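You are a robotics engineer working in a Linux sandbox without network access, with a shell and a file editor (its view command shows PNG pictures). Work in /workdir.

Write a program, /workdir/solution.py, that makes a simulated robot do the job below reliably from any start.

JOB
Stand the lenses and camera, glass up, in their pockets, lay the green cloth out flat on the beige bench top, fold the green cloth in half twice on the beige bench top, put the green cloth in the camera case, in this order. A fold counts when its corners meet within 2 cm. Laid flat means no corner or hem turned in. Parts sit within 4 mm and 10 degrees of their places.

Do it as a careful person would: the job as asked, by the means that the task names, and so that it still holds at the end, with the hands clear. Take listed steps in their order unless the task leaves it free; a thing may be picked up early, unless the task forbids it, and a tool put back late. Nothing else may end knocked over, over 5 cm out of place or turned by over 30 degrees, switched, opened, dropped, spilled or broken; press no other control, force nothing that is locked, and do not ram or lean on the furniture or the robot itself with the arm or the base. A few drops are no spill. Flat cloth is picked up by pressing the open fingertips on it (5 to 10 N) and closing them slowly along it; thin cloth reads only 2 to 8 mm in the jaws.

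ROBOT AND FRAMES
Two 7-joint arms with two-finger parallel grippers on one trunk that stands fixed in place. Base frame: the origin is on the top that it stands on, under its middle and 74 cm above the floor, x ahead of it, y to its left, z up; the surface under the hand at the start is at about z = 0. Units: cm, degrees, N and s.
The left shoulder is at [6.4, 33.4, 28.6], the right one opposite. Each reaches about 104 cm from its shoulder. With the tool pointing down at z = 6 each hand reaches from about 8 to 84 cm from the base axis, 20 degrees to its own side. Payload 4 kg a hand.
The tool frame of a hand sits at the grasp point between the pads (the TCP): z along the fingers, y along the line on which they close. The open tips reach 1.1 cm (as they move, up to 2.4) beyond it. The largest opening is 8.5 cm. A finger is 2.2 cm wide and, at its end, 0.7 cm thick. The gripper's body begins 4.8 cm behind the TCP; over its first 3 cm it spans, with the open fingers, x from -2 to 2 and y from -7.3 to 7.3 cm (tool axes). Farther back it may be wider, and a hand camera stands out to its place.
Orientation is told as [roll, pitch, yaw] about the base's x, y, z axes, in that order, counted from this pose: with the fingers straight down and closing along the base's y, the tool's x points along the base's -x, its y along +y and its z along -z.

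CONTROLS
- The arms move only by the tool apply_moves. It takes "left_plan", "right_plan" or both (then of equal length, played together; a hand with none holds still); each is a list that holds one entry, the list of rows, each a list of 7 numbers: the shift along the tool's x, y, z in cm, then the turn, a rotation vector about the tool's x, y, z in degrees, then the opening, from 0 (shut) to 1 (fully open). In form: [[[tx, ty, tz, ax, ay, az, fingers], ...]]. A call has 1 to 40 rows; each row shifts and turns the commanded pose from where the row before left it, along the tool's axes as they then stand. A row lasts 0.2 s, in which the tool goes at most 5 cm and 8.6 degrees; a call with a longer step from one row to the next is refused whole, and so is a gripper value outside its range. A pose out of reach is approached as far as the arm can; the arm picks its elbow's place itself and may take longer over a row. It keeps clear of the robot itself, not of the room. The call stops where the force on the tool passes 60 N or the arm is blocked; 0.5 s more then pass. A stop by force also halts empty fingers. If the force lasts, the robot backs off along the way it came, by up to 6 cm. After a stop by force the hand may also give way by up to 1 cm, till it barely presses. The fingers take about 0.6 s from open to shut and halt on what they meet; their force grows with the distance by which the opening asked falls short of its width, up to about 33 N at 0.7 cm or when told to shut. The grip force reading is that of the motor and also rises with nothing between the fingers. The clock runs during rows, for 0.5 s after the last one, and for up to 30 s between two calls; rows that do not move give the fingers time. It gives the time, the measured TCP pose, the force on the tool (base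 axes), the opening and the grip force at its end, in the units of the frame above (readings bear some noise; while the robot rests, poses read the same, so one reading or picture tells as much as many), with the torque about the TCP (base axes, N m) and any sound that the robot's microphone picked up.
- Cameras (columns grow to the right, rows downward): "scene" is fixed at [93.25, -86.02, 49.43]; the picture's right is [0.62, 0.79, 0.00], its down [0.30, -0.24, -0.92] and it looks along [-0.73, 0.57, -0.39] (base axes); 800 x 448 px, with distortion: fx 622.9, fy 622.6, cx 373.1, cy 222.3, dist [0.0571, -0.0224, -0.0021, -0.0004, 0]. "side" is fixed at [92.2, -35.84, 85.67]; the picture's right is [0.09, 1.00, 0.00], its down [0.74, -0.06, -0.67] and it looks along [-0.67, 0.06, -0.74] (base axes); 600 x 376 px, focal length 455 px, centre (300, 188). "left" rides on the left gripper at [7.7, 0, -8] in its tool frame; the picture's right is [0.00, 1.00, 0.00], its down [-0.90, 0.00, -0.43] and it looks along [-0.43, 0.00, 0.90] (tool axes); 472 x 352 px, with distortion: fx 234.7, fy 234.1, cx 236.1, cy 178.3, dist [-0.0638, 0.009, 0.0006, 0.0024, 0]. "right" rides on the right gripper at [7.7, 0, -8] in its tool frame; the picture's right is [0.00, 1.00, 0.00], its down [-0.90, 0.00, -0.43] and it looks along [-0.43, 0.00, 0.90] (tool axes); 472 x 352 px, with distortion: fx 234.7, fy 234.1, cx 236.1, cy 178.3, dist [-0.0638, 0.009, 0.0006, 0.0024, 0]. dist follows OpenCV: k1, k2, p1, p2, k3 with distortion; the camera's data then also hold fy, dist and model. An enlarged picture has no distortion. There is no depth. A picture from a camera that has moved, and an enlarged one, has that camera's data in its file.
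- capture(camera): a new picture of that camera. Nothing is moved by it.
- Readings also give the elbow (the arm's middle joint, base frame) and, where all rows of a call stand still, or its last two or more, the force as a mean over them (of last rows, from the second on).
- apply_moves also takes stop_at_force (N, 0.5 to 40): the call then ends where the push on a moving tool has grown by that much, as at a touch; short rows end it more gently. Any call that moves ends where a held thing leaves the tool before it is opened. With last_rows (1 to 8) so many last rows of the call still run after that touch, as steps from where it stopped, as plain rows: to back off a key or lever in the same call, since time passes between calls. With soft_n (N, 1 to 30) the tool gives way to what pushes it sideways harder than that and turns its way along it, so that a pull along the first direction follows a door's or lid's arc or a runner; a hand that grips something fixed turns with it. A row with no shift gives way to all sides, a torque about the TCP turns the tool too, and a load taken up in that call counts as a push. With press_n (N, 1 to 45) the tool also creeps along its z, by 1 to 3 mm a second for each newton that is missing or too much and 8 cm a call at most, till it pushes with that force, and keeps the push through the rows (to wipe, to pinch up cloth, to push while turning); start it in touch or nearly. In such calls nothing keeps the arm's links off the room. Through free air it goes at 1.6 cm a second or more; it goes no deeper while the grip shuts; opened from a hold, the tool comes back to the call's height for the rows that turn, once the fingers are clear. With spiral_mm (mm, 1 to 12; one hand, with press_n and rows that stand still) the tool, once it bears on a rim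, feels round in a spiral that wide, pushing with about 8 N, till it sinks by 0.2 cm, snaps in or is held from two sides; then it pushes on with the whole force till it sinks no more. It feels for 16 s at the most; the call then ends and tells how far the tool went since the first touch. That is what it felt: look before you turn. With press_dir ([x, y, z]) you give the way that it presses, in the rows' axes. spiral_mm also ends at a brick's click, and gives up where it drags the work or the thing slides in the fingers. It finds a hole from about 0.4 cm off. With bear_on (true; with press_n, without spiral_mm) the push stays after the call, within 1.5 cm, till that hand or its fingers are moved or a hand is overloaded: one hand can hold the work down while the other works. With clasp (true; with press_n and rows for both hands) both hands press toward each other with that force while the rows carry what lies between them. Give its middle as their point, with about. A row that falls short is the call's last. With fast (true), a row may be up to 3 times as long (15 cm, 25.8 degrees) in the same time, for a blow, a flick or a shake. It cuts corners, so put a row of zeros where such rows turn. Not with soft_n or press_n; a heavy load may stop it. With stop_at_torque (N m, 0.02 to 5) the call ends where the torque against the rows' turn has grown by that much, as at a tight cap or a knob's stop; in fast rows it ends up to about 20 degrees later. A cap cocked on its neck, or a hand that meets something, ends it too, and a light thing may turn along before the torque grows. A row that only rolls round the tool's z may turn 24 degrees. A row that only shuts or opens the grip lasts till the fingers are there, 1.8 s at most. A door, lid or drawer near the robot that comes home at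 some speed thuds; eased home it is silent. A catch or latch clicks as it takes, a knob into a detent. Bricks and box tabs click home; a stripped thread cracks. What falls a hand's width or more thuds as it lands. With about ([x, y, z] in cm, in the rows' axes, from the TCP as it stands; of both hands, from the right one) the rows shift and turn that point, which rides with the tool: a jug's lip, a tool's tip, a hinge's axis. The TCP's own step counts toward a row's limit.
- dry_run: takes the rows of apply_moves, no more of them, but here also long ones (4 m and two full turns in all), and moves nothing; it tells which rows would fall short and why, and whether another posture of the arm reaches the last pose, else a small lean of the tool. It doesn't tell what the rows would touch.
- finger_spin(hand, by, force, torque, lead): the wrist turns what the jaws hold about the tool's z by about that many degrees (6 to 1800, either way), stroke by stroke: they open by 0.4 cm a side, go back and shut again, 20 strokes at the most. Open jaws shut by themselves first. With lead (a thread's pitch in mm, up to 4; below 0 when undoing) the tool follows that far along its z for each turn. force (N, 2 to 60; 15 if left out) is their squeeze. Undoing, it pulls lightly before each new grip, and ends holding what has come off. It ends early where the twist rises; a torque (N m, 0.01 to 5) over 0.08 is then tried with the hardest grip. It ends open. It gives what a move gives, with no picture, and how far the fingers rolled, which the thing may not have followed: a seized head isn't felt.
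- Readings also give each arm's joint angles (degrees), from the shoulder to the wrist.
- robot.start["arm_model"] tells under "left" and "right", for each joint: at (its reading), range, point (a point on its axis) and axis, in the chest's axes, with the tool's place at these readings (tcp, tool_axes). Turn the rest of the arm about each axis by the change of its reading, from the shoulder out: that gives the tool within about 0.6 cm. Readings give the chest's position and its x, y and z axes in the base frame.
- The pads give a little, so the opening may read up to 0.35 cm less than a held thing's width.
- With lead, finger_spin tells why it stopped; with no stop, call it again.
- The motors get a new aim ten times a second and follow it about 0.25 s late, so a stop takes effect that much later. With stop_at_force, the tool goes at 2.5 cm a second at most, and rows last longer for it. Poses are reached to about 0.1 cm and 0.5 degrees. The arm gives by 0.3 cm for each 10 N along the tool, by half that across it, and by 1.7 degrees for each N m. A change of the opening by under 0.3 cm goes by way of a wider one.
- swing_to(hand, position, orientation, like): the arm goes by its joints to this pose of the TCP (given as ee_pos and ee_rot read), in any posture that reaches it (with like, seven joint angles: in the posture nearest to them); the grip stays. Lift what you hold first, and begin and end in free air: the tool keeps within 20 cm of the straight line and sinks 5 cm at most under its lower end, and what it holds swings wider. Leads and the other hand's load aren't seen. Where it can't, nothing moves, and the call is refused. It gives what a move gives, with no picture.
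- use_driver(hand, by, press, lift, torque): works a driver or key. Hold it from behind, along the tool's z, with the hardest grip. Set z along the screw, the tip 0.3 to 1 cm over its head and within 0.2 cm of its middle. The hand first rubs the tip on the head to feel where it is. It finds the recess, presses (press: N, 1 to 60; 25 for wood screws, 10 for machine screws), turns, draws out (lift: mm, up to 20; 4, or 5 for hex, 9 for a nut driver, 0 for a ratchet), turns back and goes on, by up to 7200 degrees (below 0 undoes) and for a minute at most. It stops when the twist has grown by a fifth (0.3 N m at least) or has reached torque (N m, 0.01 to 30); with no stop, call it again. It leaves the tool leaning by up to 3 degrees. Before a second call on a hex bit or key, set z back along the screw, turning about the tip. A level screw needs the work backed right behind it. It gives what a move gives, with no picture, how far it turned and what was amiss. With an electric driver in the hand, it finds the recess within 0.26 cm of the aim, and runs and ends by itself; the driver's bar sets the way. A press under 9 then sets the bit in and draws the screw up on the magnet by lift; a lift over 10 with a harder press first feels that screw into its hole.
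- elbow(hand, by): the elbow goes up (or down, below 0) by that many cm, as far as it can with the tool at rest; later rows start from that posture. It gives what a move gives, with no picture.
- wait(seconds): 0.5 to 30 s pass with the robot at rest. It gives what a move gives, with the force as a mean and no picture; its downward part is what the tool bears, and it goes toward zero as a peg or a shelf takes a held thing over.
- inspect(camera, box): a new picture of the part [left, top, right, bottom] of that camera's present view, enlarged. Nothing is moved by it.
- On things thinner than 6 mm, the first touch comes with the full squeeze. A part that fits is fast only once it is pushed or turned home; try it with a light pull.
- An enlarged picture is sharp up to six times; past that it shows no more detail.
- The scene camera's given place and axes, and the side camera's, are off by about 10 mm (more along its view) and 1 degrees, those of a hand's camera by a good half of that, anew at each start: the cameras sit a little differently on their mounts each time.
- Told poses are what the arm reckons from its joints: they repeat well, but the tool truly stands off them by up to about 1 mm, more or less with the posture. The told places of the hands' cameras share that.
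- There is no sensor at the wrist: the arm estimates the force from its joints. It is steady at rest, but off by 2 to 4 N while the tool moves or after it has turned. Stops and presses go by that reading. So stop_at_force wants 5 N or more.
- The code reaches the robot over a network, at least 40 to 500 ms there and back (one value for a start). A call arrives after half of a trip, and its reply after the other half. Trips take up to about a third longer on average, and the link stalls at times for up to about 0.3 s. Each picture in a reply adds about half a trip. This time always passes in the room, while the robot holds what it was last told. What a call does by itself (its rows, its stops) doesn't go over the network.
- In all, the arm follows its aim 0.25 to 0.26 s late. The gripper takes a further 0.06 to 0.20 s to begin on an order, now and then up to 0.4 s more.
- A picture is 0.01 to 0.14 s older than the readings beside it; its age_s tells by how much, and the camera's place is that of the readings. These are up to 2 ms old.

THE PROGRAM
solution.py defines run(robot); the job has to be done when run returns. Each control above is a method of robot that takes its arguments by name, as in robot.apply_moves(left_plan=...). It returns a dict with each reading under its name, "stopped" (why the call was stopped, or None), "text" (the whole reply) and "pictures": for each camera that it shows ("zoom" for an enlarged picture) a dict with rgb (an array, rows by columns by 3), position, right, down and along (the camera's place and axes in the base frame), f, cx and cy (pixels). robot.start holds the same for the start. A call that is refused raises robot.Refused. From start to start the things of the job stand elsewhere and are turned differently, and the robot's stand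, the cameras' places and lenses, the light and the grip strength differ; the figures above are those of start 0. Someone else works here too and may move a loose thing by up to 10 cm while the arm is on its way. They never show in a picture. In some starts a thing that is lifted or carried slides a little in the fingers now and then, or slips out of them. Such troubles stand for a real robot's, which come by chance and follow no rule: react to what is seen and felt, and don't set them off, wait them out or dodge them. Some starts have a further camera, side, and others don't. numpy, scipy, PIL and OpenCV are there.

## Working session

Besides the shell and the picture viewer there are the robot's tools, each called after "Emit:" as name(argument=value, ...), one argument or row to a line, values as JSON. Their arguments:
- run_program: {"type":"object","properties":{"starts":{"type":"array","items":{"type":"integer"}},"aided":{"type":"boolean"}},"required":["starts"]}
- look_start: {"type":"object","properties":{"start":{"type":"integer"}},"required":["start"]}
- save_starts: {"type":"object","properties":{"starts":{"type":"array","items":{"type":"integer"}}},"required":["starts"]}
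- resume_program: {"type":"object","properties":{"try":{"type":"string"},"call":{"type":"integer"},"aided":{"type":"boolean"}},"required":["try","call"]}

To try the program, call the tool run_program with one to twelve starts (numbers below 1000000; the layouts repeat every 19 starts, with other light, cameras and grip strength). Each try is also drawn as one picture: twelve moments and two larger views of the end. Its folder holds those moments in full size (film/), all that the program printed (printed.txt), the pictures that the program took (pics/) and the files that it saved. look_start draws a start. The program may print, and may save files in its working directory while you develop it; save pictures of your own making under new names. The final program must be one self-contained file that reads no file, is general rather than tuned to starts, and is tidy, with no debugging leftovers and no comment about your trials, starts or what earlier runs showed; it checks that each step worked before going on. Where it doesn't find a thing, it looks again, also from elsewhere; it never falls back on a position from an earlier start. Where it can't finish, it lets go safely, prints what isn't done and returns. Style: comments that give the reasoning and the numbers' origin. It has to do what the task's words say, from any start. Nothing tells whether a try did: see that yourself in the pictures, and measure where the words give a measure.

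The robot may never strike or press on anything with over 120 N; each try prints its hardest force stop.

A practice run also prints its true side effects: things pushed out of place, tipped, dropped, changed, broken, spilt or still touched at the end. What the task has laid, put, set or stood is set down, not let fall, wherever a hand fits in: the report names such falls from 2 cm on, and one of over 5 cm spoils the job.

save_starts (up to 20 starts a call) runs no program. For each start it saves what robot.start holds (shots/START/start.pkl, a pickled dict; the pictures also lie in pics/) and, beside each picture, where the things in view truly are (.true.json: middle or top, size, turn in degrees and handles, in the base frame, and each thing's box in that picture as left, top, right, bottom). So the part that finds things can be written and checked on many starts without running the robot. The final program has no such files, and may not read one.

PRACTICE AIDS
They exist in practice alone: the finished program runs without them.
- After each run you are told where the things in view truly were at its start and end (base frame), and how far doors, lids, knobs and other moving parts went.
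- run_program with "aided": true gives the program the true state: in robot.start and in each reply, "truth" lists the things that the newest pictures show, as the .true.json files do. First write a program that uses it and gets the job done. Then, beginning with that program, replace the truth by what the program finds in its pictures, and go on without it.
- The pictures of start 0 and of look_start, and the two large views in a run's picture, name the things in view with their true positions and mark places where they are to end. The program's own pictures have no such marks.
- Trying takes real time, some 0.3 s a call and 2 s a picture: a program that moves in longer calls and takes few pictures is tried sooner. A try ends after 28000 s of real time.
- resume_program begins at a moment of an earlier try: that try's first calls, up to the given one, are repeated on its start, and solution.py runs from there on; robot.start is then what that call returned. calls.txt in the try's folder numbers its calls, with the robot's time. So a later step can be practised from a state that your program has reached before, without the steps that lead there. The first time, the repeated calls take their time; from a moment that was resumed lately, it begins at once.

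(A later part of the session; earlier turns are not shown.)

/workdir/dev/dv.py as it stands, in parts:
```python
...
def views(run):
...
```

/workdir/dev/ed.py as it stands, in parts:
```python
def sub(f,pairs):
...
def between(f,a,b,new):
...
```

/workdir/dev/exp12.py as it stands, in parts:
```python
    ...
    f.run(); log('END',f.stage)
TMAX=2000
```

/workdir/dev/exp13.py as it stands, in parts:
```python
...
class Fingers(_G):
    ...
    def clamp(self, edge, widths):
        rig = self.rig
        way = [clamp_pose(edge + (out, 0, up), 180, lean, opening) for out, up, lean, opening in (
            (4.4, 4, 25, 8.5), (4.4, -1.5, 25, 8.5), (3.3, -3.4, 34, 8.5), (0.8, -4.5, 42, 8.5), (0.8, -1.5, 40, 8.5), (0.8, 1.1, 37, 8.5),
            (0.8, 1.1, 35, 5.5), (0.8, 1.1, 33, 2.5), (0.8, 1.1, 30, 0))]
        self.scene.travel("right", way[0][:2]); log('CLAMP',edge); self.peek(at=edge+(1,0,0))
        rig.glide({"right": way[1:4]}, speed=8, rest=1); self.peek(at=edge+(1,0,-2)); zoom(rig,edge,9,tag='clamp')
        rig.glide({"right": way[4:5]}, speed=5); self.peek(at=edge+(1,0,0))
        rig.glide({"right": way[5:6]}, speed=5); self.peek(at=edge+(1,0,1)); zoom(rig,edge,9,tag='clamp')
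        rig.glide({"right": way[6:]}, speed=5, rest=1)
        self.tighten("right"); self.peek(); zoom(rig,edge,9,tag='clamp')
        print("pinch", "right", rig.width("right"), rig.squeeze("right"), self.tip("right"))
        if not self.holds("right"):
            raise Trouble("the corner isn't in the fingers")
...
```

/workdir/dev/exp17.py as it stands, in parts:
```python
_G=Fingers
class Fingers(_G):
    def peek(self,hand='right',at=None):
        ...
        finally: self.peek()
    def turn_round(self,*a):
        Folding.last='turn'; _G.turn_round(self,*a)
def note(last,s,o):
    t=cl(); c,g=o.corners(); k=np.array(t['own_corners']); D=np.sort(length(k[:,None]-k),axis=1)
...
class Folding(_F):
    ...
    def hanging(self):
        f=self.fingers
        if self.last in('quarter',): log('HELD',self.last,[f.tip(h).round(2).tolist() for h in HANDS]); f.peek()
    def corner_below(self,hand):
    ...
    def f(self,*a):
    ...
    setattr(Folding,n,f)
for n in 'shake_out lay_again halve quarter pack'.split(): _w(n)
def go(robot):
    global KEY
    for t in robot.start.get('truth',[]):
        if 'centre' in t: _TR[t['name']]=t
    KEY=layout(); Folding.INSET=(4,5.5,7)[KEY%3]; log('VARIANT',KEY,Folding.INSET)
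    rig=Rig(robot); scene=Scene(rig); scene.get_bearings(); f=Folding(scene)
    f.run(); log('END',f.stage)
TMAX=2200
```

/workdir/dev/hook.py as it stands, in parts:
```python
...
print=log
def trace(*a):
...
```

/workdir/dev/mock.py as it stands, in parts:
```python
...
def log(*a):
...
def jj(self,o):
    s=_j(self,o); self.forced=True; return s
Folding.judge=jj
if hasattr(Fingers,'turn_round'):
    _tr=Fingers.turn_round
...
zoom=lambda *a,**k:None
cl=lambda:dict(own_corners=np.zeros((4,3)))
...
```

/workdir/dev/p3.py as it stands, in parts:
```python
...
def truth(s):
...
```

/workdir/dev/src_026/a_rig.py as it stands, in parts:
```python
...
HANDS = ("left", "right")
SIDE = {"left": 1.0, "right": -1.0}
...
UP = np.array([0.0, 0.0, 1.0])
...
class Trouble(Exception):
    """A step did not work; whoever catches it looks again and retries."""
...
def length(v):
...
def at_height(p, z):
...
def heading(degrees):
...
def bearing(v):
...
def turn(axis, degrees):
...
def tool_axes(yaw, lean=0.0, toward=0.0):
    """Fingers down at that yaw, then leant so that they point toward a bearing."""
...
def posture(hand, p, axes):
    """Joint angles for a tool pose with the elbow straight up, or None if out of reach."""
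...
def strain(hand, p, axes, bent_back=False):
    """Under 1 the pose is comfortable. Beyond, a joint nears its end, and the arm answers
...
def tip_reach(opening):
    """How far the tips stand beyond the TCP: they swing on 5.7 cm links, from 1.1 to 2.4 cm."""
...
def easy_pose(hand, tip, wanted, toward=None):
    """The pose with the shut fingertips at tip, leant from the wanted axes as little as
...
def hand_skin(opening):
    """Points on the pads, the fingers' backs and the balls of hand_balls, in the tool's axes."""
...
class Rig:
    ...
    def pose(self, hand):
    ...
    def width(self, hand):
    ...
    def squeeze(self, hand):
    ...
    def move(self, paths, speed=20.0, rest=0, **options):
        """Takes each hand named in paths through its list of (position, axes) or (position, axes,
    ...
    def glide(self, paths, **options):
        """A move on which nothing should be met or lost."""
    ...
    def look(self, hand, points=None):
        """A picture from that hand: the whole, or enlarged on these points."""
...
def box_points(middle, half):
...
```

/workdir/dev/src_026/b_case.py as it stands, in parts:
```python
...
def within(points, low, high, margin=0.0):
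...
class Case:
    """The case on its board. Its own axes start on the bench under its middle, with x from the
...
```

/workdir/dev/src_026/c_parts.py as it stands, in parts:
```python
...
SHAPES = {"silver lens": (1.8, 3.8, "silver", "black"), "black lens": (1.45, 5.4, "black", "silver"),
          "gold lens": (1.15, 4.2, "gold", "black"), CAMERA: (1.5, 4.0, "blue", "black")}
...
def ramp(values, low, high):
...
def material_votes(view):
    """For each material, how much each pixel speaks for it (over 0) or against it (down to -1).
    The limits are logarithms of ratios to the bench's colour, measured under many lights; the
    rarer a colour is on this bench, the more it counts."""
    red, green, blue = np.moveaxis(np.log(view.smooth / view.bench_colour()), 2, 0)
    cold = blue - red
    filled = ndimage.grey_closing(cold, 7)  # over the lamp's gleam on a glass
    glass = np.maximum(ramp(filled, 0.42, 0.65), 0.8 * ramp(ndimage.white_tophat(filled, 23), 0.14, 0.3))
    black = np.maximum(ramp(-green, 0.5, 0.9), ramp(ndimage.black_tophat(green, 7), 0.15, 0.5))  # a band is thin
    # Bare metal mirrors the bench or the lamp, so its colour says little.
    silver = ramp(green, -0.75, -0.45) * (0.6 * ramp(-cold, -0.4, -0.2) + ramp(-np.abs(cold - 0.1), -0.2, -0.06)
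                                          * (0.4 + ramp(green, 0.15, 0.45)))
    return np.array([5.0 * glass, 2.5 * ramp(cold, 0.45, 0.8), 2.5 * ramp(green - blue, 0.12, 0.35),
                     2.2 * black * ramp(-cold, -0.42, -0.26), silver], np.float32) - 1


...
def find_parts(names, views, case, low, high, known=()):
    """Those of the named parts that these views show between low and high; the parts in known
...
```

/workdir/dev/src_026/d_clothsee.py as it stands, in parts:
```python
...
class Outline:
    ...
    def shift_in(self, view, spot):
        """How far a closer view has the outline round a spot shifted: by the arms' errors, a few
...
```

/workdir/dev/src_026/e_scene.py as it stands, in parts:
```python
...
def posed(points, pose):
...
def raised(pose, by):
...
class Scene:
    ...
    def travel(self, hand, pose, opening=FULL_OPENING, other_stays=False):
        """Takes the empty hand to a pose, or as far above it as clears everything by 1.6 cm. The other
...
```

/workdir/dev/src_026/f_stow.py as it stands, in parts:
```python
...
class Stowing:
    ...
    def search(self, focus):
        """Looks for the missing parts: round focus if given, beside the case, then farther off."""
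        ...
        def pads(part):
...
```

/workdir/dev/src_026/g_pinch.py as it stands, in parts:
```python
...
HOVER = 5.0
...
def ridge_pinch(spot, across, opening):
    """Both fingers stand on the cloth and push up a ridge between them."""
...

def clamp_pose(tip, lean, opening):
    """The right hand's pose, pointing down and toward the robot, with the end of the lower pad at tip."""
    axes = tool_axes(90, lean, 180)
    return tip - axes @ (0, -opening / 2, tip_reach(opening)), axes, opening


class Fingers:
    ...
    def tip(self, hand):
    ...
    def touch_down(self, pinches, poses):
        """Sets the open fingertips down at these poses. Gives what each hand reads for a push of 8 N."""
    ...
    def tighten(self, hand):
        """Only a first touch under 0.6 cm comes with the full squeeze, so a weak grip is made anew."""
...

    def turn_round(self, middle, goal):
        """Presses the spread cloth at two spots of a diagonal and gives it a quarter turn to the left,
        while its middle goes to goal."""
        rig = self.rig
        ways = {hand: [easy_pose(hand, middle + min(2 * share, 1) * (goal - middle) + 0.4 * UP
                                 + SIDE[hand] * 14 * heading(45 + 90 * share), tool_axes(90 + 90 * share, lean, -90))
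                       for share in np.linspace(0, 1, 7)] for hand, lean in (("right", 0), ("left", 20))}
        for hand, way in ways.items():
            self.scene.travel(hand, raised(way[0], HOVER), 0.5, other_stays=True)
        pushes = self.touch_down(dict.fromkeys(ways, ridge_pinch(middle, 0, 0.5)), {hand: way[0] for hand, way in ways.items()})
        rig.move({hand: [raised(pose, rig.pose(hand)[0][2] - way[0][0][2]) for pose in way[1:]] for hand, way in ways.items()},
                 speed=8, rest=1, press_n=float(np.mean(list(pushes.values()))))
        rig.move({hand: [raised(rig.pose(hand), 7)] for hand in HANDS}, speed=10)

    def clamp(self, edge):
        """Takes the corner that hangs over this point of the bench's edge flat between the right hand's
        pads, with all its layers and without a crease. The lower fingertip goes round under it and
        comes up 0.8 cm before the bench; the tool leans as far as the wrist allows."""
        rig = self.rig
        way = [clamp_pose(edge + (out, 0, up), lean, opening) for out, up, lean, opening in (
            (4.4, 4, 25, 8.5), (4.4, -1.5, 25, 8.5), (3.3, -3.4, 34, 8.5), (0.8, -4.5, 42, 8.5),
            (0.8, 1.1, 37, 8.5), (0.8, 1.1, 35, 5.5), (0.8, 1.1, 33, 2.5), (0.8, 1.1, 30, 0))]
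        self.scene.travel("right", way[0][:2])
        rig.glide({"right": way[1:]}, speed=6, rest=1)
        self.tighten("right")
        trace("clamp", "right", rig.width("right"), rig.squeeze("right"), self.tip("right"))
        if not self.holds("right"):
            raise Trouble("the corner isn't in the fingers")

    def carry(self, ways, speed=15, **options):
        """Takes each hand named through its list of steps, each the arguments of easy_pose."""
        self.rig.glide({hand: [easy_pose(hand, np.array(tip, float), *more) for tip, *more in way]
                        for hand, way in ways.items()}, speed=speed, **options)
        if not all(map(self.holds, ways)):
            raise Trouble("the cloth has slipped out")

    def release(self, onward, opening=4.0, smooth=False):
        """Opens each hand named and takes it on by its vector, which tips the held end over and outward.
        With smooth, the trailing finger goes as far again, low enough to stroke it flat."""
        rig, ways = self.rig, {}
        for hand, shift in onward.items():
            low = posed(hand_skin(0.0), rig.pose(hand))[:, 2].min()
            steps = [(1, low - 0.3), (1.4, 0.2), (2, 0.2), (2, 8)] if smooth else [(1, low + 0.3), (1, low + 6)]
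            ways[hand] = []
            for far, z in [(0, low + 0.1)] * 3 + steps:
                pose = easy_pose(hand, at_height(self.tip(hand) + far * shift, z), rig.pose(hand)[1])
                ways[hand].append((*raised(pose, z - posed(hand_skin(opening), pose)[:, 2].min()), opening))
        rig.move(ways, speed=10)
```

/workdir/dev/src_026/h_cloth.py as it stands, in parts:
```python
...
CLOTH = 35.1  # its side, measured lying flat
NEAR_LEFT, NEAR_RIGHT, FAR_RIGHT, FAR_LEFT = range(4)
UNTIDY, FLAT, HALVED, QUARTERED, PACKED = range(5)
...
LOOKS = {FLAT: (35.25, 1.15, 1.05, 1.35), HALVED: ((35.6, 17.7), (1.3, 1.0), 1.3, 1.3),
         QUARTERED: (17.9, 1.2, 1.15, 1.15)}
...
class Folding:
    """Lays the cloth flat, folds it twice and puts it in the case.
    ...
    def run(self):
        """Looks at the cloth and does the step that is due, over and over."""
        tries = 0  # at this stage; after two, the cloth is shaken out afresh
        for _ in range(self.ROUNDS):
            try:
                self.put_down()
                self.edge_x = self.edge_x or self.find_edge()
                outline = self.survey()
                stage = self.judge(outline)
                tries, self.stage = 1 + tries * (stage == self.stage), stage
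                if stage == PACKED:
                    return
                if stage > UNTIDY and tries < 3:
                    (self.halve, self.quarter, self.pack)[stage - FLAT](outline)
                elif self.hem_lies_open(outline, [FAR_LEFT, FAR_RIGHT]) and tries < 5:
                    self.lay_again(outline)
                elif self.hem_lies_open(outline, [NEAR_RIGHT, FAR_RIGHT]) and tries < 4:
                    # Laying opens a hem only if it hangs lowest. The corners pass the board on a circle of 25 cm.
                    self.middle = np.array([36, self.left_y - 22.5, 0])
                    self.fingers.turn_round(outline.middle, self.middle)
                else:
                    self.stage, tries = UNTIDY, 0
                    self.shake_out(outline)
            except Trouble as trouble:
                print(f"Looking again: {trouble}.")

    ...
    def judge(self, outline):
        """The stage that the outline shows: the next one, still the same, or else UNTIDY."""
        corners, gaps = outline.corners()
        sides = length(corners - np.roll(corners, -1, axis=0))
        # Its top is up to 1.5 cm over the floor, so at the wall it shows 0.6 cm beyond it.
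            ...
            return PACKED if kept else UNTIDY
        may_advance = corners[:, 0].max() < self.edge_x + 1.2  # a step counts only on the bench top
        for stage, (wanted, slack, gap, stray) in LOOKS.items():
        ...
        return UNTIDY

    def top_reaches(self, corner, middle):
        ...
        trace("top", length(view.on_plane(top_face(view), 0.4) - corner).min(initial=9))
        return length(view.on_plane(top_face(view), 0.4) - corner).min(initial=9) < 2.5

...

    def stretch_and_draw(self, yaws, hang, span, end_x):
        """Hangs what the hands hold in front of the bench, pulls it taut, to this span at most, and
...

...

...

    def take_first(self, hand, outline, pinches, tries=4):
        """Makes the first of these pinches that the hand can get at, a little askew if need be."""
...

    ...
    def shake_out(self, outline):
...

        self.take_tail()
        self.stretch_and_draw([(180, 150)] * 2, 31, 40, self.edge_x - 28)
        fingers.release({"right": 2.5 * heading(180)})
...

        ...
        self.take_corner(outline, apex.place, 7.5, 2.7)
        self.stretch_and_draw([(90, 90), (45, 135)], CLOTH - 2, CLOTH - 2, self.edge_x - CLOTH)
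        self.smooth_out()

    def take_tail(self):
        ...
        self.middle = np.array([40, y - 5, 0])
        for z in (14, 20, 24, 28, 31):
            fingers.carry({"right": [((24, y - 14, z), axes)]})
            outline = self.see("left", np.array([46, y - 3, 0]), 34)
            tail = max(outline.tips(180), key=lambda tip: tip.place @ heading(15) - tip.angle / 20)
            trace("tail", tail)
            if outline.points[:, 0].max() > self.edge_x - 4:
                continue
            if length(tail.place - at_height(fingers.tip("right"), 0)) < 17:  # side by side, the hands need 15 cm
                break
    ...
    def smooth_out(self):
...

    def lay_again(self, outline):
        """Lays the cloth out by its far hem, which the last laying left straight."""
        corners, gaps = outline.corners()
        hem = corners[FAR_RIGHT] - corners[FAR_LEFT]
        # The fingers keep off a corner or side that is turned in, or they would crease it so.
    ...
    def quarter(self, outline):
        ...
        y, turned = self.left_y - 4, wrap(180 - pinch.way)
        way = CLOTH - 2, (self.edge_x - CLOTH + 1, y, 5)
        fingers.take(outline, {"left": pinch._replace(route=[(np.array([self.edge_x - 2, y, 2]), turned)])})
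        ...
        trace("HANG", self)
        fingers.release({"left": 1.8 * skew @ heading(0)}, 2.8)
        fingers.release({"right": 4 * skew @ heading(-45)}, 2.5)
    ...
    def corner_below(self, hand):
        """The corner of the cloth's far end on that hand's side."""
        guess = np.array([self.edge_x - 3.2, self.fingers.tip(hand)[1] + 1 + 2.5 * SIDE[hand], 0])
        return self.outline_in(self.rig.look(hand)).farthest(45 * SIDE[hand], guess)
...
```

```bash
cd /workdir/dev; cat > e3.py <<'EOF'
from ed import *
sub('g_pinch.py',[
('''def clamp_pose(tip, lean, opening):
    """The right hand's pose, pointing down and toward the robot, with the end of the lower pad at tip."""
    axes = tool_axes(90, lean, 180)
''','''def clamp_pose(tip, toward, lean, opening):
    """The pose that points down and toward a bearing, with the end of the lower pad at tip."""
    axes = tool_axes(toward - 90, lean, toward)
'''),
('clamp_pose(edge + (out, 0, up), lean, opening)','clamp_pose(edge + (out, 0, up), 180, lean, opening)'),
('''    def carry(self, ways''','''    def clamp_hem(self, ends):
        """Takes both corners of a hem that hangs over the bench's edge between these two points. The left
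        arm is too short to come from the front, so each hand comes from its side, 14 degrees off the
        edge. As it rises, the lower pad follows the drooping corner outward."""
        rig, ways = self.rig, {}
        for hand, end, lean in (("right", ends[1], 44), ("left", ends[0], 50)):
            ways[hand] = [clamp_pose(end + (out, -2.1 * SIDE[hand], up), -104 * SIDE[hand], lean - less, opening)
                          for out, up, less, opening in ((4.2, 3, 0, 8.5), (4.2, -3.8, 0, 8.5), (2, -3.8, 0, 8.5),
                                                         (2.5, -1.6, 0, 8.5), (2, -0.4, 2, 7), (2, -0.4, 6, 3), (2, -0.4, 10, 0))]
            self.scene.travel(hand, ways[hand][0][:2], other_stays=True)
        rig.glide(ways, speed=6, rest=1)
        for hand in HANDS:
            self.tighten(hand)
            trace("clamp", hand, rig.width(hand), rig.squeeze(hand), self.tip(hand))
        if not all(map(self.holds, HANDS)):
            raise Trouble("a corner isn't in the fingers")

    def carry(self, ways'''),
('''    def release(self, onward, opening=4.0, smooth=False):''','''    def release(self, onward, opening=4.0, wider=0.0, smooth=False):'''),
('''        With smooth, the''','''        As it rises it opens that much wider, to shed cloth that has spread out between the pads.
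        With smooth, the'''),
('''[(1, low + 0.3), (1, low + 6)]''','''[(1, low + up) for up in (0.3, 1.5, 6)]'''),
('''                ways[hand].append((*raised(pose, z - posed(hand_skin(opening), pose)[:, 2].min()), opening))''',
'''                gap = opening + wider * (z > low + 1)
                ways[hand].append((*raised(pose, z - posed(hand_skin(gap), pose)[:, 2].min()), gap))'''),
])
between('g_pinch.py','    def turn_round(','    def clamp(','''    def shove(self, outline, ways):
        """Presses the spread cloth with both hands and takes the fingertips along the bench, each hand's
        through its list of places and axes."""
        rig, starts, paths = self.rig, {}, {}
        for hand in ("right", "left"):
            (p, axes), *paths[hand] = [easy_pose(hand, at_height(tip, 0.4), axes) for tip, axes in ways[hand]]
            self.scene.travel(hand, (p + HOVER * UP, axes), 0.5, other_stays=True)
            starts[hand] = p + outline.shift_in(rig.look(hand), ways[hand][0][0]), axes
        pushes = self.touch_down(dict.fromkeys(starts, ridge_pinch(outline.middle, 0, 0.5)), starts)
        rig.move({hand: [raised(pose, rig.pose(hand)[0][2] - starts[hand][0][2]) for pose in path]
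                  for hand, path in paths.items()}, speed=8, rest=1, press_n=float(np.mean(list(pushes.values()))))
        rig.move({hand: [raised(rig.pose(hand), 7)] for hand in HANDS}, speed=10)

''')
sub('h_cloth.py',[
('''                    # Laying opens a hem only if it hangs lowest. The corners pass the board on a circle of 25 cm.
                    self.middle = np.array([36, self.left_y - 22.5, 0])
                    self.fingers.turn_round(outline.middle, self.middle)
''','''                    self.turn_round(outline)
'''),
('self.edge_x + 1.2  #','self.edge_x + 2.0  #'),
('.min(initial=9) < 2.5','.min(initial=9) < 3.2'),
('self.stretch_and_draw([(180, 150)] * 2,','self.stretch_and_draw([(tool_axes(180), tool_axes(150))] * 2,'),
('self.stretch_and_draw([(90, 90), (45, 135)], CLOTH - 2, CLOTH - 2, self.edge_x - CLOTH)',
 'self.stretch_and_draw([[tool_axes(90)] * 2, (tool_axes(45), tool_axes(135))], CLOTH - 2, CLOTH - 2,\n                              self.edge_x - CLOTH)'),
('1.8 * skew @ heading(0)}, 2.8)','1.8 * skew @ heading(0)}, 2.8, wider=3.2)'),
('(self.edge_x - CLOTH + 1, y, 5)','(self.edge_x - CLOTH, y, 5)'),
('self.edge_x - 3.2, self','self.edge_x - 4.2, self'),
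('''        for z in (14, 20, 24, 28, 31):
            fingers.carry({"right": [((24, y - 14, z), axes)]})''','''        aside = 14  # out of the left hand's way
        for z in (14, 20, 24, 28, 31):
            fingers.carry({"right": [((24, y - aside, z), axes)]})'''),
('''            trace("tail", tail)
''','''            trace("tail", tail)
            if tail.place[0] > 52 and tail.place[1] < -38:  # but that would draw this one out of its reach
                aside = 7
'''),
])
between('h_cloth.py','    def stretch_and_draw(','    def take_first(','''    def stretch_and_draw(self, pairs, hang, span, end_x):
        """Hangs what the hands hold in front of the bench, pulls it taut, to this span at most, and
        draws it in till the hands are at end_x. The tools have the first of these pairs of axes in
        the air and the second on the bench."""
        fingers = self.fingers

        def follow(tips, pair, steps, **options):
            routes = self.routes(tips, hang, np.array([end_x, self.left_y - 2, 1.8]))
            fingers.carry({hand: [(place, turn(UP, trail) @ axes) for place, trail in routes[hand][steps]]
                           for axes, hand in zip(pair, HANDS)}, **options)

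        follow(list(map(fingers.tip, HANDS)), pairs[0], slice(3), rest=2)
        self.rig.move({"right": [easy_pose("right", fingers.tip("left") - (0, span, 0), pairs[0][1])]},
                      speed=2.5, stop_at_force=10)
        trace("stretched", length(fingers.tip("right") - fingers.tip("left")))
        trace("HANG", self)
        follow([fingers.tip("left"), fingers.tip("right") + (0, 0.8, 0)], pairs[1], slice(2, None))

''')
sub('h_cloth.py',[('''    def lay_again(self, outline):
        """Lays the cloth out by its far hem, which the last laying left straight."""
        corners, gaps = outline.corners()
''','''    def turn_round(self, outline):
        """Gives the cloth a quarter turn to the left, by two spots of a diagonal, since laying opens
        a hem only if it hangs lowest. The corners pass the board on a circle of 25 cm."""
        self.middle = np.array([36, self.left_y - 22.5, 0])
        self.fingers.shove(outline, {
            hand: [(outline.middle + min(2 * share, 1) * (self.middle - outline.middle)
                    + SIDE[hand] * 14 * heading(45 + 90 * share), tool_axes(90 + 90 * share, lean, -90))
                   for share in np.linspace(0, 1, 7)] for hand, lean in zip(HANDS, (20, 0))})

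    def lay_by_corners(self, outline):
        """Slides the far hem out over the bench's edge, clamps its corners and lays the cloth out by them."""
        fingers = self.fingers
        left, right = outline.corners()[0][[FAR_LEFT, FAR_RIGHT]]
        skew, span = turn(UP, bearing(left - right) - 90), length(left - right)
        # The length of what droops doesn't show, so such a hem is only fetched back for now.
        overhang = 2.7 if max(left[0], right[0]) < self.edge_x + 1 else -2.5
        y = min(self.board_y - 1.8, self.left_y)
        ends = np.array([(self.edge_x, y, 0), (self.edge_x, y - span, 0)])
        ways = {}
        for hand, corner, end in zip(HANDS, (left, right), ends):
            inset = np.array([-5.5, -4 * SIDE[hand], 0])
            ways[hand] = [(corner + skew @ inset, skew @ tool_axes(120)), (end + inset + (overhang, 0, 0), tool_axes(120))]
        fingers.shove(outline, ways)
        self.middle = ends.mean(axis=0) + (overhang - CLOTH / 2, 0, 0)
        if overhang > 0:
            fingers.clamp_hem(ends)
            # The fingers point along the hem, so they lean toward each other.
            self.stretch_and_draw([(tool_axes(90, 40, -90), tool_axes(90, 40, 90)),
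                                   (tool_axes(45, 25, -135), tool_axes(135, 25, 135))], CLOTH - 2, span - 4, self.edge_x - CLOTH)
            self.smooth_out()

    def lay_again(self, outline):
        """Lays the cloth out by its far hem, which the last laying left straight."""
        corners, gaps = outline.corners()
        if gaps[[FAR_LEFT, FAR_RIGHT]].max() < LOOKS[FLAT][2]:
            return self.lay_by_corners(outline)  # unlike a pinch, that leaves no crease
''')])
s=open('exp17.py').read()
s=s.replace('''    def turn_round(self,*a):
        Folding.last='turn'; _G.turn_round(self,*a)
''','''    def clamp_hem(self,ends):
        log('CLAMPHEM',ends.tolist()); self.rig.look('right'); cl(); zoom(self.rig,ends.mean(0),25,tag='over')
        try: _G.clamp_hem(self,ends)
        finally:
            for e in ends: zoom(self.rig,e,8,tag='clamp')
            self.peek('left'); self.peek('right')
''').replace("'shake_out lay_again","'shake_out turn_round lay_again").replace("Folding.INSET=(4,5.5,7)[KEY%3]; ","")
s=s.replace("        if self.last in('quarter',)","        if self.last=='lay_again': zoom(self.rig,(f.tip('left')+f.tip('right'))/2-14*UP,32,tag='hang')\n        if self.last in('quarter',)")
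open('exp19.py','w').write(s)
s=open('mock.py').read()
s=s.replace("if hasattr(Fingers,'turn_round'):","if 0:").replace("s=_j(self,o); self.forced=True; return s","return _j(self,o)")
open('mock.py','w').write(s)
EOF
python3 e3.py; ./b.sh 19; time ./mk.sh "-9 2" "21 8"
```

```text
17:05:19
SURVEY heap -> 0
CLAMP [ 57.5 -41.    0. ]
  ! 42 ['shake_out', 'smooth_out', 'rel', 'release'] {'left': ((1.11), ([ 17., -26.,   3.]), ([ 80.,  45.,   0., 103.,  18.,   7.,  37.]))} gap 2.6 room 0.2 
  ! 43 ['survey', 'make_room', 'travel', 'glide'] {'left': ((1.09), ([ 17., -25.,  11.]), ([ 80.,  36.,   0., 103.,  10.,  13.,  45.]))} gap 2.6 room 8.0 
SURVEY shake_out -> 0
CLAMPHEM [[57.5, -24.5, 0.0], [57.5, -59.59999999999994, 0.0]]
  ! 52 ['clamp_hem', 'clamp_hem', 'travel', 'glide'] {'right': (9.0, ([ 61., -55.,   7.]), None)} gap 14.1 room 7.8 
  ! 54 ['lay_by_corners', 'clamp_hem', 'clamp_hem', 'glide'] {'left': ((1.07), ([ 61., -28.,   0.]), ([ 32.,  89.,   0.,  18., -53.,  65.,   2.])), 'right': (9.0, ([ 61., -55.,   7.]), None)} gap 21.8 room 1.2 
SURVEY lay_again -> 1
SURVEY halve -> 2
CLAMP [ 57.5  -36.62   0.  ]
BELOW [ 54.5  -27.39   0.  ] [ 54.15 -40.2    0.  ]
top 9.0
SURVEY quarter -> 3
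CLAMP [ 57.5  -41.07   0.  ]
SURVEY pack -> 0

SURVEY heap -> 0
CLAMP [ 57.5  -39.07   0.  ]
SURVEY shake_out -> 0
  ! 51 ['f', 'lay_again', 'lay_by_corners', 'shove'] {'left': ((1.03), ([ 55., -21.,  11.]), ([48., 71.,  0., 20.,  0., 86., 12.]))} gap 12.6 room 2.8 
CLAMPHEM [[57.5, -17.0, 0.0], [57.5, -52.09999999999999, 0.0]]
  ! 52 ['clamp_hem', 'clamp_hem', 'travel', 'glide'] {'right': ((1.09), ([ 61., -48.,   7.]), ([ -31.,   75.,    0.,   36.,  -30.,  102., -133.]))} gap 12.6 room 7.8 
  ! 53 ['clamp_hem', 'clamp_hem', 'travel', 'glide'] {'left': ((1.03), ([ 55., -21.,  11.]), ([48., 71.,  0., 20.,  0., 86., 12.]))} gap 16.1 room 7.7 
  ! 54 ['lay_by_corners', 'clamp_hem', 'clamp_hem', 'glide'] {'right': ((1.09), ([ 61., -48.,   7.]), ([ -31.,   75.,    0.,   36.,  -30.,  102., -133.]))} gap 21.8 room 1.2 
SURVEY lay_again -> 1
SURVEY halve -> 2
CLAMP [ 57.5  -29.12   0.  ]
BELOW [ 54.5  -19.89   0.  ] [ 54.15 -32.7    0.  ]
top 9.0
SURVEY quarter -> 3
CLAMP [ 57.5  -33.85   0.  ]
  ! 107 ['f', 'pack', 'rel', 'release'] {'right': ((1.03), ([31., 29., 11.]), ([ 75.,  68.,   0.,  29.,  15.,  90., -31.]))} gap 4.1 room 1.2 
  ! 109 ['see', 'look_at', 'travel', 'glide'] {'right': ((1.03), ([32., 28., 13.]), ([ 74.,  61.,   0.,  41.,  16.,  83., -41.]))} gap 4.1 room 6.5 
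SURVEY pack -> 0

real	0m20.155s
user	0m37.361s
sys	0m2.390s
```

```bash
cd /workdir/dev; cat > u43.py <<'EOF'
from dv import *
def bench_gap(pose):
    p,a,o=pose
    pts=np.vstack([box_points(m,h) for s in(-1,1) for m,h in (((0,s*(o/2+0.37),tip_reach(o)-1.9),(1.1,.37,1.9)),((0,s*(o/2+1.6),tip_reach(o)-6.2),(1.95,1.7,2.3)))])@a.T+p
    d=np.maximum(pts[:,0]-57.5,pts[:,2]); return d[:8].min(),d[8:16].min(),d[16:].min()
for hand,y in (('right',-58.2),('right',-52),('left',-22.8),('left',-17)):
  for tw in (98,104):
    for lean in (38,41,44) if hand=='right' else (50,55):
        end=np.array([57.3,y,0]); r=[];g=[]
        for out,up,less,o in ((3.3,2,5,8.5),(3.3,-3.8,0,8.5),(2.1,-3.8,0,8.5),(2.6,-1.6,0,8.5),(2.1,-.4,2,7),(2.1,-.4,6,3),(2.1,-.4,10,0)):
            P=clamp_pose(end+(out,-2.1*SIDE[hand],up),-tw*SIDE[hand],lean-less*(hand=='right' or up<0),o); r.append(strain(hand,*P[:2])); g.append(bench_gap(P))
        print(hand,y,tw,lean,np.array(r),np.min(g,0),posture(hand,*P[:2]).round())
EOF
python3 u43.py
```

```text
right -58.2 98 38 [1.09 1.08 1.06 1.07 1.07 1.07 1.08] [0.81 0.29 0.72] [ -35.   70.    0.   46.  -20.   84. -131.]
right -58.2 98 41 [1.09 1.08 1.06 1.08 1.07 1.07 1.07] [0.81 0.31 0.72] [ -36.   73.    0.   42.  -22.   88. -131.]
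right -58.2 98 44 [1.09 1.09 1.07 1.08 1.08 1.08 1.08] [0.81 0.34 0.73] [ -37.   75.    0.   37.  -23.   93. -131.]
right -58.2 104 38 [1.06 1.05 1.04 1.05 1.05 1.05 1.05] [0.83 0.57 0.67] [ -34.   72.    0.   42.  -18.   88. -128.]
right -58.2 104 41 [1.07 1.06 1.05 1.06 1.05 1.05 1.05] [0.83 0.61 0.68] [ -35.   75.    0.   36.  -20.   93. -128.]
right -58.2 104 44 [1.07 1.09 1.06 1.07 1.06 1.06 1.05] [0.83 0.65 0.68] [ -35.   78.    0.   30.  -22.   98. -129.]
right -52 98 38 [1.1  1.07 1.06 1.07 1.07 1.08 1.09] [0.81 0.29 0.72] [ -30.   65.    0.   59.  -22.   76. -132.]
right -52 98 41 [1.09 1.07 1.06 1.07 1.07 1.07 1.08] [0.81 0.31 0.72] [ -31.   67.    0.   55.  -24.   79. -132.]
right -52 98 44 [1.09 1.07 1.06 1.07 1.07 1.07 1.07] [0.81 0.34 0.73] [ -32.   69.    0.   52.  -25.   83. -131.]
right -52 104 38 [1.07 1.05 1.04 1.05 1.05 1.06 1.06] [0.83 0.57 0.67] [ -29.   67.    0.   54.  -20.   80. -129.]
right -52 104 41 [1.07 1.05 1.04 1.05 1.05 1.05 1.06] [0.83 0.61 0.68] [ -30.   69.    0.   51.  -22.   84. -129.]
right -52 104 44 [1.07 1.06 1.04 1.05 1.05 1.05 1.05] [0.83 0.65 0.68] [ -31.   71.    0.   46.  -23.   88. -129.]
left -22.8 98 50 [0.61 0.65 0.58 0.59 0.55 0.54 0.56] [0.81 0.38 0.73] [ 33.  73.   0.  48. -48.  51.   3.]
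left -22.8 98 55 [0.61 0.63 0.64 0.63 0.61 0.56 0.51] [0.81 0.41 0.74] [ 31.  73.   0.  51. -56.  51.  12.]
left -22.8 104 50 [0.79 0.83 0.74 0.76 0.71 0.7  0.71] [0.83 0.72 0.7 ] [ 32.  76.   0.  39. -45.  59.   4.]
left -22.8 104 55 [0.75 0.8  0.71 0.72 0.67 0.66 0.67] [0.83 0.77 0.71] [ 31.  77.   0.  41. -52.  59.  10.]
left -17 98 50 [0.56 0.59 0.6  0.59 0.57 0.52 0.47] [0.81 0.38 0.73] [ 29.  69.   0.  58. -52.  50.  13.]
left -17 98 55 [0.63 0.65 0.66 0.65 0.63 0.59 0.54] [0.81 0.41 0.74] [ 27.  70.   0.  60. -59.  51.  21.]
left -17 104 50 [0.56 0.6  0.55 0.54 0.52 0.49 0.5 ] [0.83 0.72 0.7 ] [ 28.  71.   0.  51. -48.  57.  13.]
left -17 104 55 [0.58 0.59 0.61 0.6  0.58 0.54 0.5 ] [0.83 0.77 0.71] [ 26.  73.   0.  52. -54.  58.  19.]
```

```bash
cd /workdir/dev; cat > e3.py <<'EOF'
from ed import *
between('g_pinch.py','        for hand, end, lean in (("right"','            self.scene.travel(hand, ways[hand][0][:2]','''        for hand, end, lean in (("right", ends[1], 41), ("left", ends[0], 46)):
            ways[hand] = [clamp_pose(end + (out, -under * SIDE[hand], up), -104 * SIDE[hand], lean - less, opening)
                          for out, under, up, less, opening in (
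                              (2.6, 0, 3, 9, 8.5), (2.6, 0, -3.9, 6, 8.5), (2.1, 2.1, -3.9, 0, 8.5), (2.6, 2.1, -1.6, 0, 8.5),
                              (2.1, 2.1, -0.3, 2, 7), (2.1, 2.1, -0.3, 5, 3), (2.1, 2.1, -0.3, 7, 0))]
''')
sub('h_cloth.py',[('min(self.board_y - 1.8, self.left_y)','min(self.board_y - 1.8, self.left_y + 1.7)  # so that the right arm reaches its corner')])
EOF
python3 e3.py; ./b.sh 19; time ./mk.sh "-9 2" "21 8" | grep -v "^top\|^BELOW"
```

```text
17:05:59
SURVEY heap -> 0
CLAMP [ 57.5 -41.    0. ]
  ! 42 ['shake_out', 'smooth_out', 'rel', 'release'] {'left': ((1.11), ([ 17., -26.,   3.]), ([ 80.,  45.,   0., 103.,  18.,   7.,  37.]))} gap 2.6 room 0.2 
  ! 43 ['survey', 'make_room', 'travel', 'glide'] {'left': ((1.09), ([ 17., -25.,  11.]), ([ 80.,  36.,   0., 103.,  10.,  13.,  45.]))} gap 2.6 room 8.0 
SURVEY shake_out -> 0
  ! 51 ['f', 'lay_again', 'lay_by_corners', 'shove'] {'left': ((1.03), ([ 54., -26.,  10.]), ([51., 72.,  0., 20.,  0., 78.,  9.]))} gap 13.8 room 2.6 
CLAMPHEM [[57.5, -22.8, 0.0], [57.5, -57.899999999999935, 0.0]]
  ! 52 ['clamp_hem', 'clamp_hem', 'travel', 'glide'] {'right': ((1.06), ([ 59., -55.,   6.]), ([ -33.,   69.,    0.,   42.,  -21.,   94., -129.]))} gap 13.7 room 7.5 
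  ! 53 ['clamp_hem', 'clamp_hem', 'travel', 'glide'] {'left': ((1.03), ([ 54., -26.,  10.]), ([51., 72.,  0., 20.,  0., 78.,  9.]))} gap 17.8 room 7.6 
  ! 54 ['lay_by_corners', 'clamp_hem', 'clamp_hem', 'glide'] {'right': ((1.06), ([ 59., -53.,   2.]), ([ -34.,   79.,    0.,   31.,  -26.,  101., -129.]))} gap 20.5 room 1.0 
SURVEY lay_again -> 1
SURVEY halve -> 2
CLAMP [ 57.5  -36.62   0.  ]
SURVEY quarter -> 3
CLAMP [ 57.5  -41.07   0.  ]
SURVEY pack -> 0

SURVEY heap -> 0
CLAMP [ 57.5  -39.07   0.  ]
SURVEY shake_out -> 0
CLAMPHEM [[57.5, -15.3, 0.0], [57.5, -50.39999999999999, 0.0]]
  ! 52 ['clamp_hem', 'clamp_hem', 'travel', 'glide'] {'right': ((1.07), ([ 59., -47.,   6.]), ([ -28.,   63.,    0.,   56.,  -23.,   84., -131.]))} gap 12.6 room 7.5 
  ! 54 ['lay_by_corners', 'clamp_hem', 'clamp_hem', 'glide'] {'right': ((1.07), ([ 59., -47.,   6.]), ([ -28.,   63.,    0.,   56.,  -23.,   84., -131.]))} gap 20.5 room 1.0 
SURVEY lay_again -> 1
SURVEY halve -> 2
CLAMP [ 57.5  -29.12   0.  ]
SURVEY quarter -> 3
CLAMP [ 57.5  -33.85   0.  ]
  ! 107 ['f', 'pack', 'rel', 'release'] {'right': ((1.03), ([31., 29., 11.]), ([ 75.,  68.,   0.,  29.,  15.,  90., -31.]))} gap 4.1 room 1.2 
  ! 109 ['see', 'look_at', 'travel', 'glide'] {'right': ((1.03), ([32., 28., 13.]), ([ 74.,  61.,   0.,  41.,  16.,  83., -41.]))} gap 4.1 room 6.5 
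SURVEY pack -> 0

real	0m20.061s
user	0m37.063s
sys	0m2.264s
```

```bash
cd /workdir/dev; cat > e3.py <<'EOF'
from ed import *
sub('h_cloth.py',[('''            inset = np.array([-5.5, -4 * SIDE[hand], 0])
            ways[hand] = [(corner + skew @ inset, skew @ tool_axes(120)), (end + inset + (overhang, 0, 0), tool_axes(120))]
''','''            inset, axes = np.array([-5.5, -4 * SIDE[hand], 0]), tool_axes(120, 30 * (hand == "left"), -50)
            ways[hand] = [(corner + skew @ inset, skew @ axes), (end + inset + (overhang, 0, 0), axes)]
''')])
sub('c_parts.py',[('''(0.4 + ramp(green, 0.15, 0.45)))
''','''(0.4 + ramp(green, 0.15, 0.45)))
    # In the dark bay its ends mirror that, and its bright side says all the more.
    silver += np.maximum(0.7 - cv2.medianBlur((100 * silver).astype(np.uint8), 71) / 100, 0)
''')])
sub('dev/exp19.py',[('''        try: _G.clamp_hem(self,ends)
''','''        try: _G.clamp_hem(self,ends)
        except Trouble as e:
            log('Looking again: EXIT',e); raise SystemExit
'''),('TMAX=2200','TMAX=2000')])
EOF
python3 e3.py; cat > p7.py <<'EOF'
from dv import *
import re
for d in [d for a in sys.argv[1:] for d in sorted(glob.glob('/workdir/runs/'+a))]:
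    run=os.path.basename(d); V=views(run); L=open(d+'/log.txt').read().split('\n'); ns=[]; k=0
    for l in L:
        if l.startswith(('calibrated left','case [')): case=Case(*map(float,re.search(r'\[(.*?)\]',l)[1].split()))
        if l.startswith('   view'): ns.append(int(l.split()[1]))
        if l.startswith('found'):
            k+=1
            if k>7: break
            vs=[V[n] for n in ns[-3:]]; v=vs[1]; s=v.tool[1]@turn([0,1,0],-18)[:,2]; spot=v.told_eye+s*(2-v.told_eye[2])/s[2]; low,high=(max(spot[0]-26,8),spot[1]-20),(58,spot[1]+20)
            f=find_parts(SHAPES,vs,case,low,high); n='silver lens'; t=vs[-1].truth.get(n)
            print(run,k,'in' if within(np.array(t['centre']),low,high) else 'out',t['centre'],t.get('tilt'),'d%.1f t%.0f'%(length(f[n].middle-t['centre']),f[n].tilt) if n in f else 'NONE',f[n].middle if n in f else '',flush=True)
EOF
./b.sh 19; ./mk.sh "-9 2" "21 8" | grep "EXC\|Error\|shove"; cp -r ../src src_027; OMP_NUM_THREADS=1 nohup nice python3 p7.py '026*177' '026*' '023*' '018*' '010*' '009*' > /tmp/p7.txt 2>&1 &
sleep 45; cat /tmp/p7.txt
```

```text
17:10:29
026_start177 1 in [44.6, 14.4, 1.9] 0 d0.1 t1 [44.52 14.43  1.9 ]
026_start177 2 in [37.1, -0.6, 3.1] 90 d0.1 t91 [37.03 -0.56  3.05]
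026_start177 3 in [37.1, -0.6, 3.1] 90 d0.1 t90 [36.98 -0.63  3.18]
026_start177 4 in [37.1, -0.6, 3.1] 90 d0.1 t90 [37.05 -0.52  3.06]
026_start177 5 out [37.1, -0.6, 3.1] 90 NONE 
```

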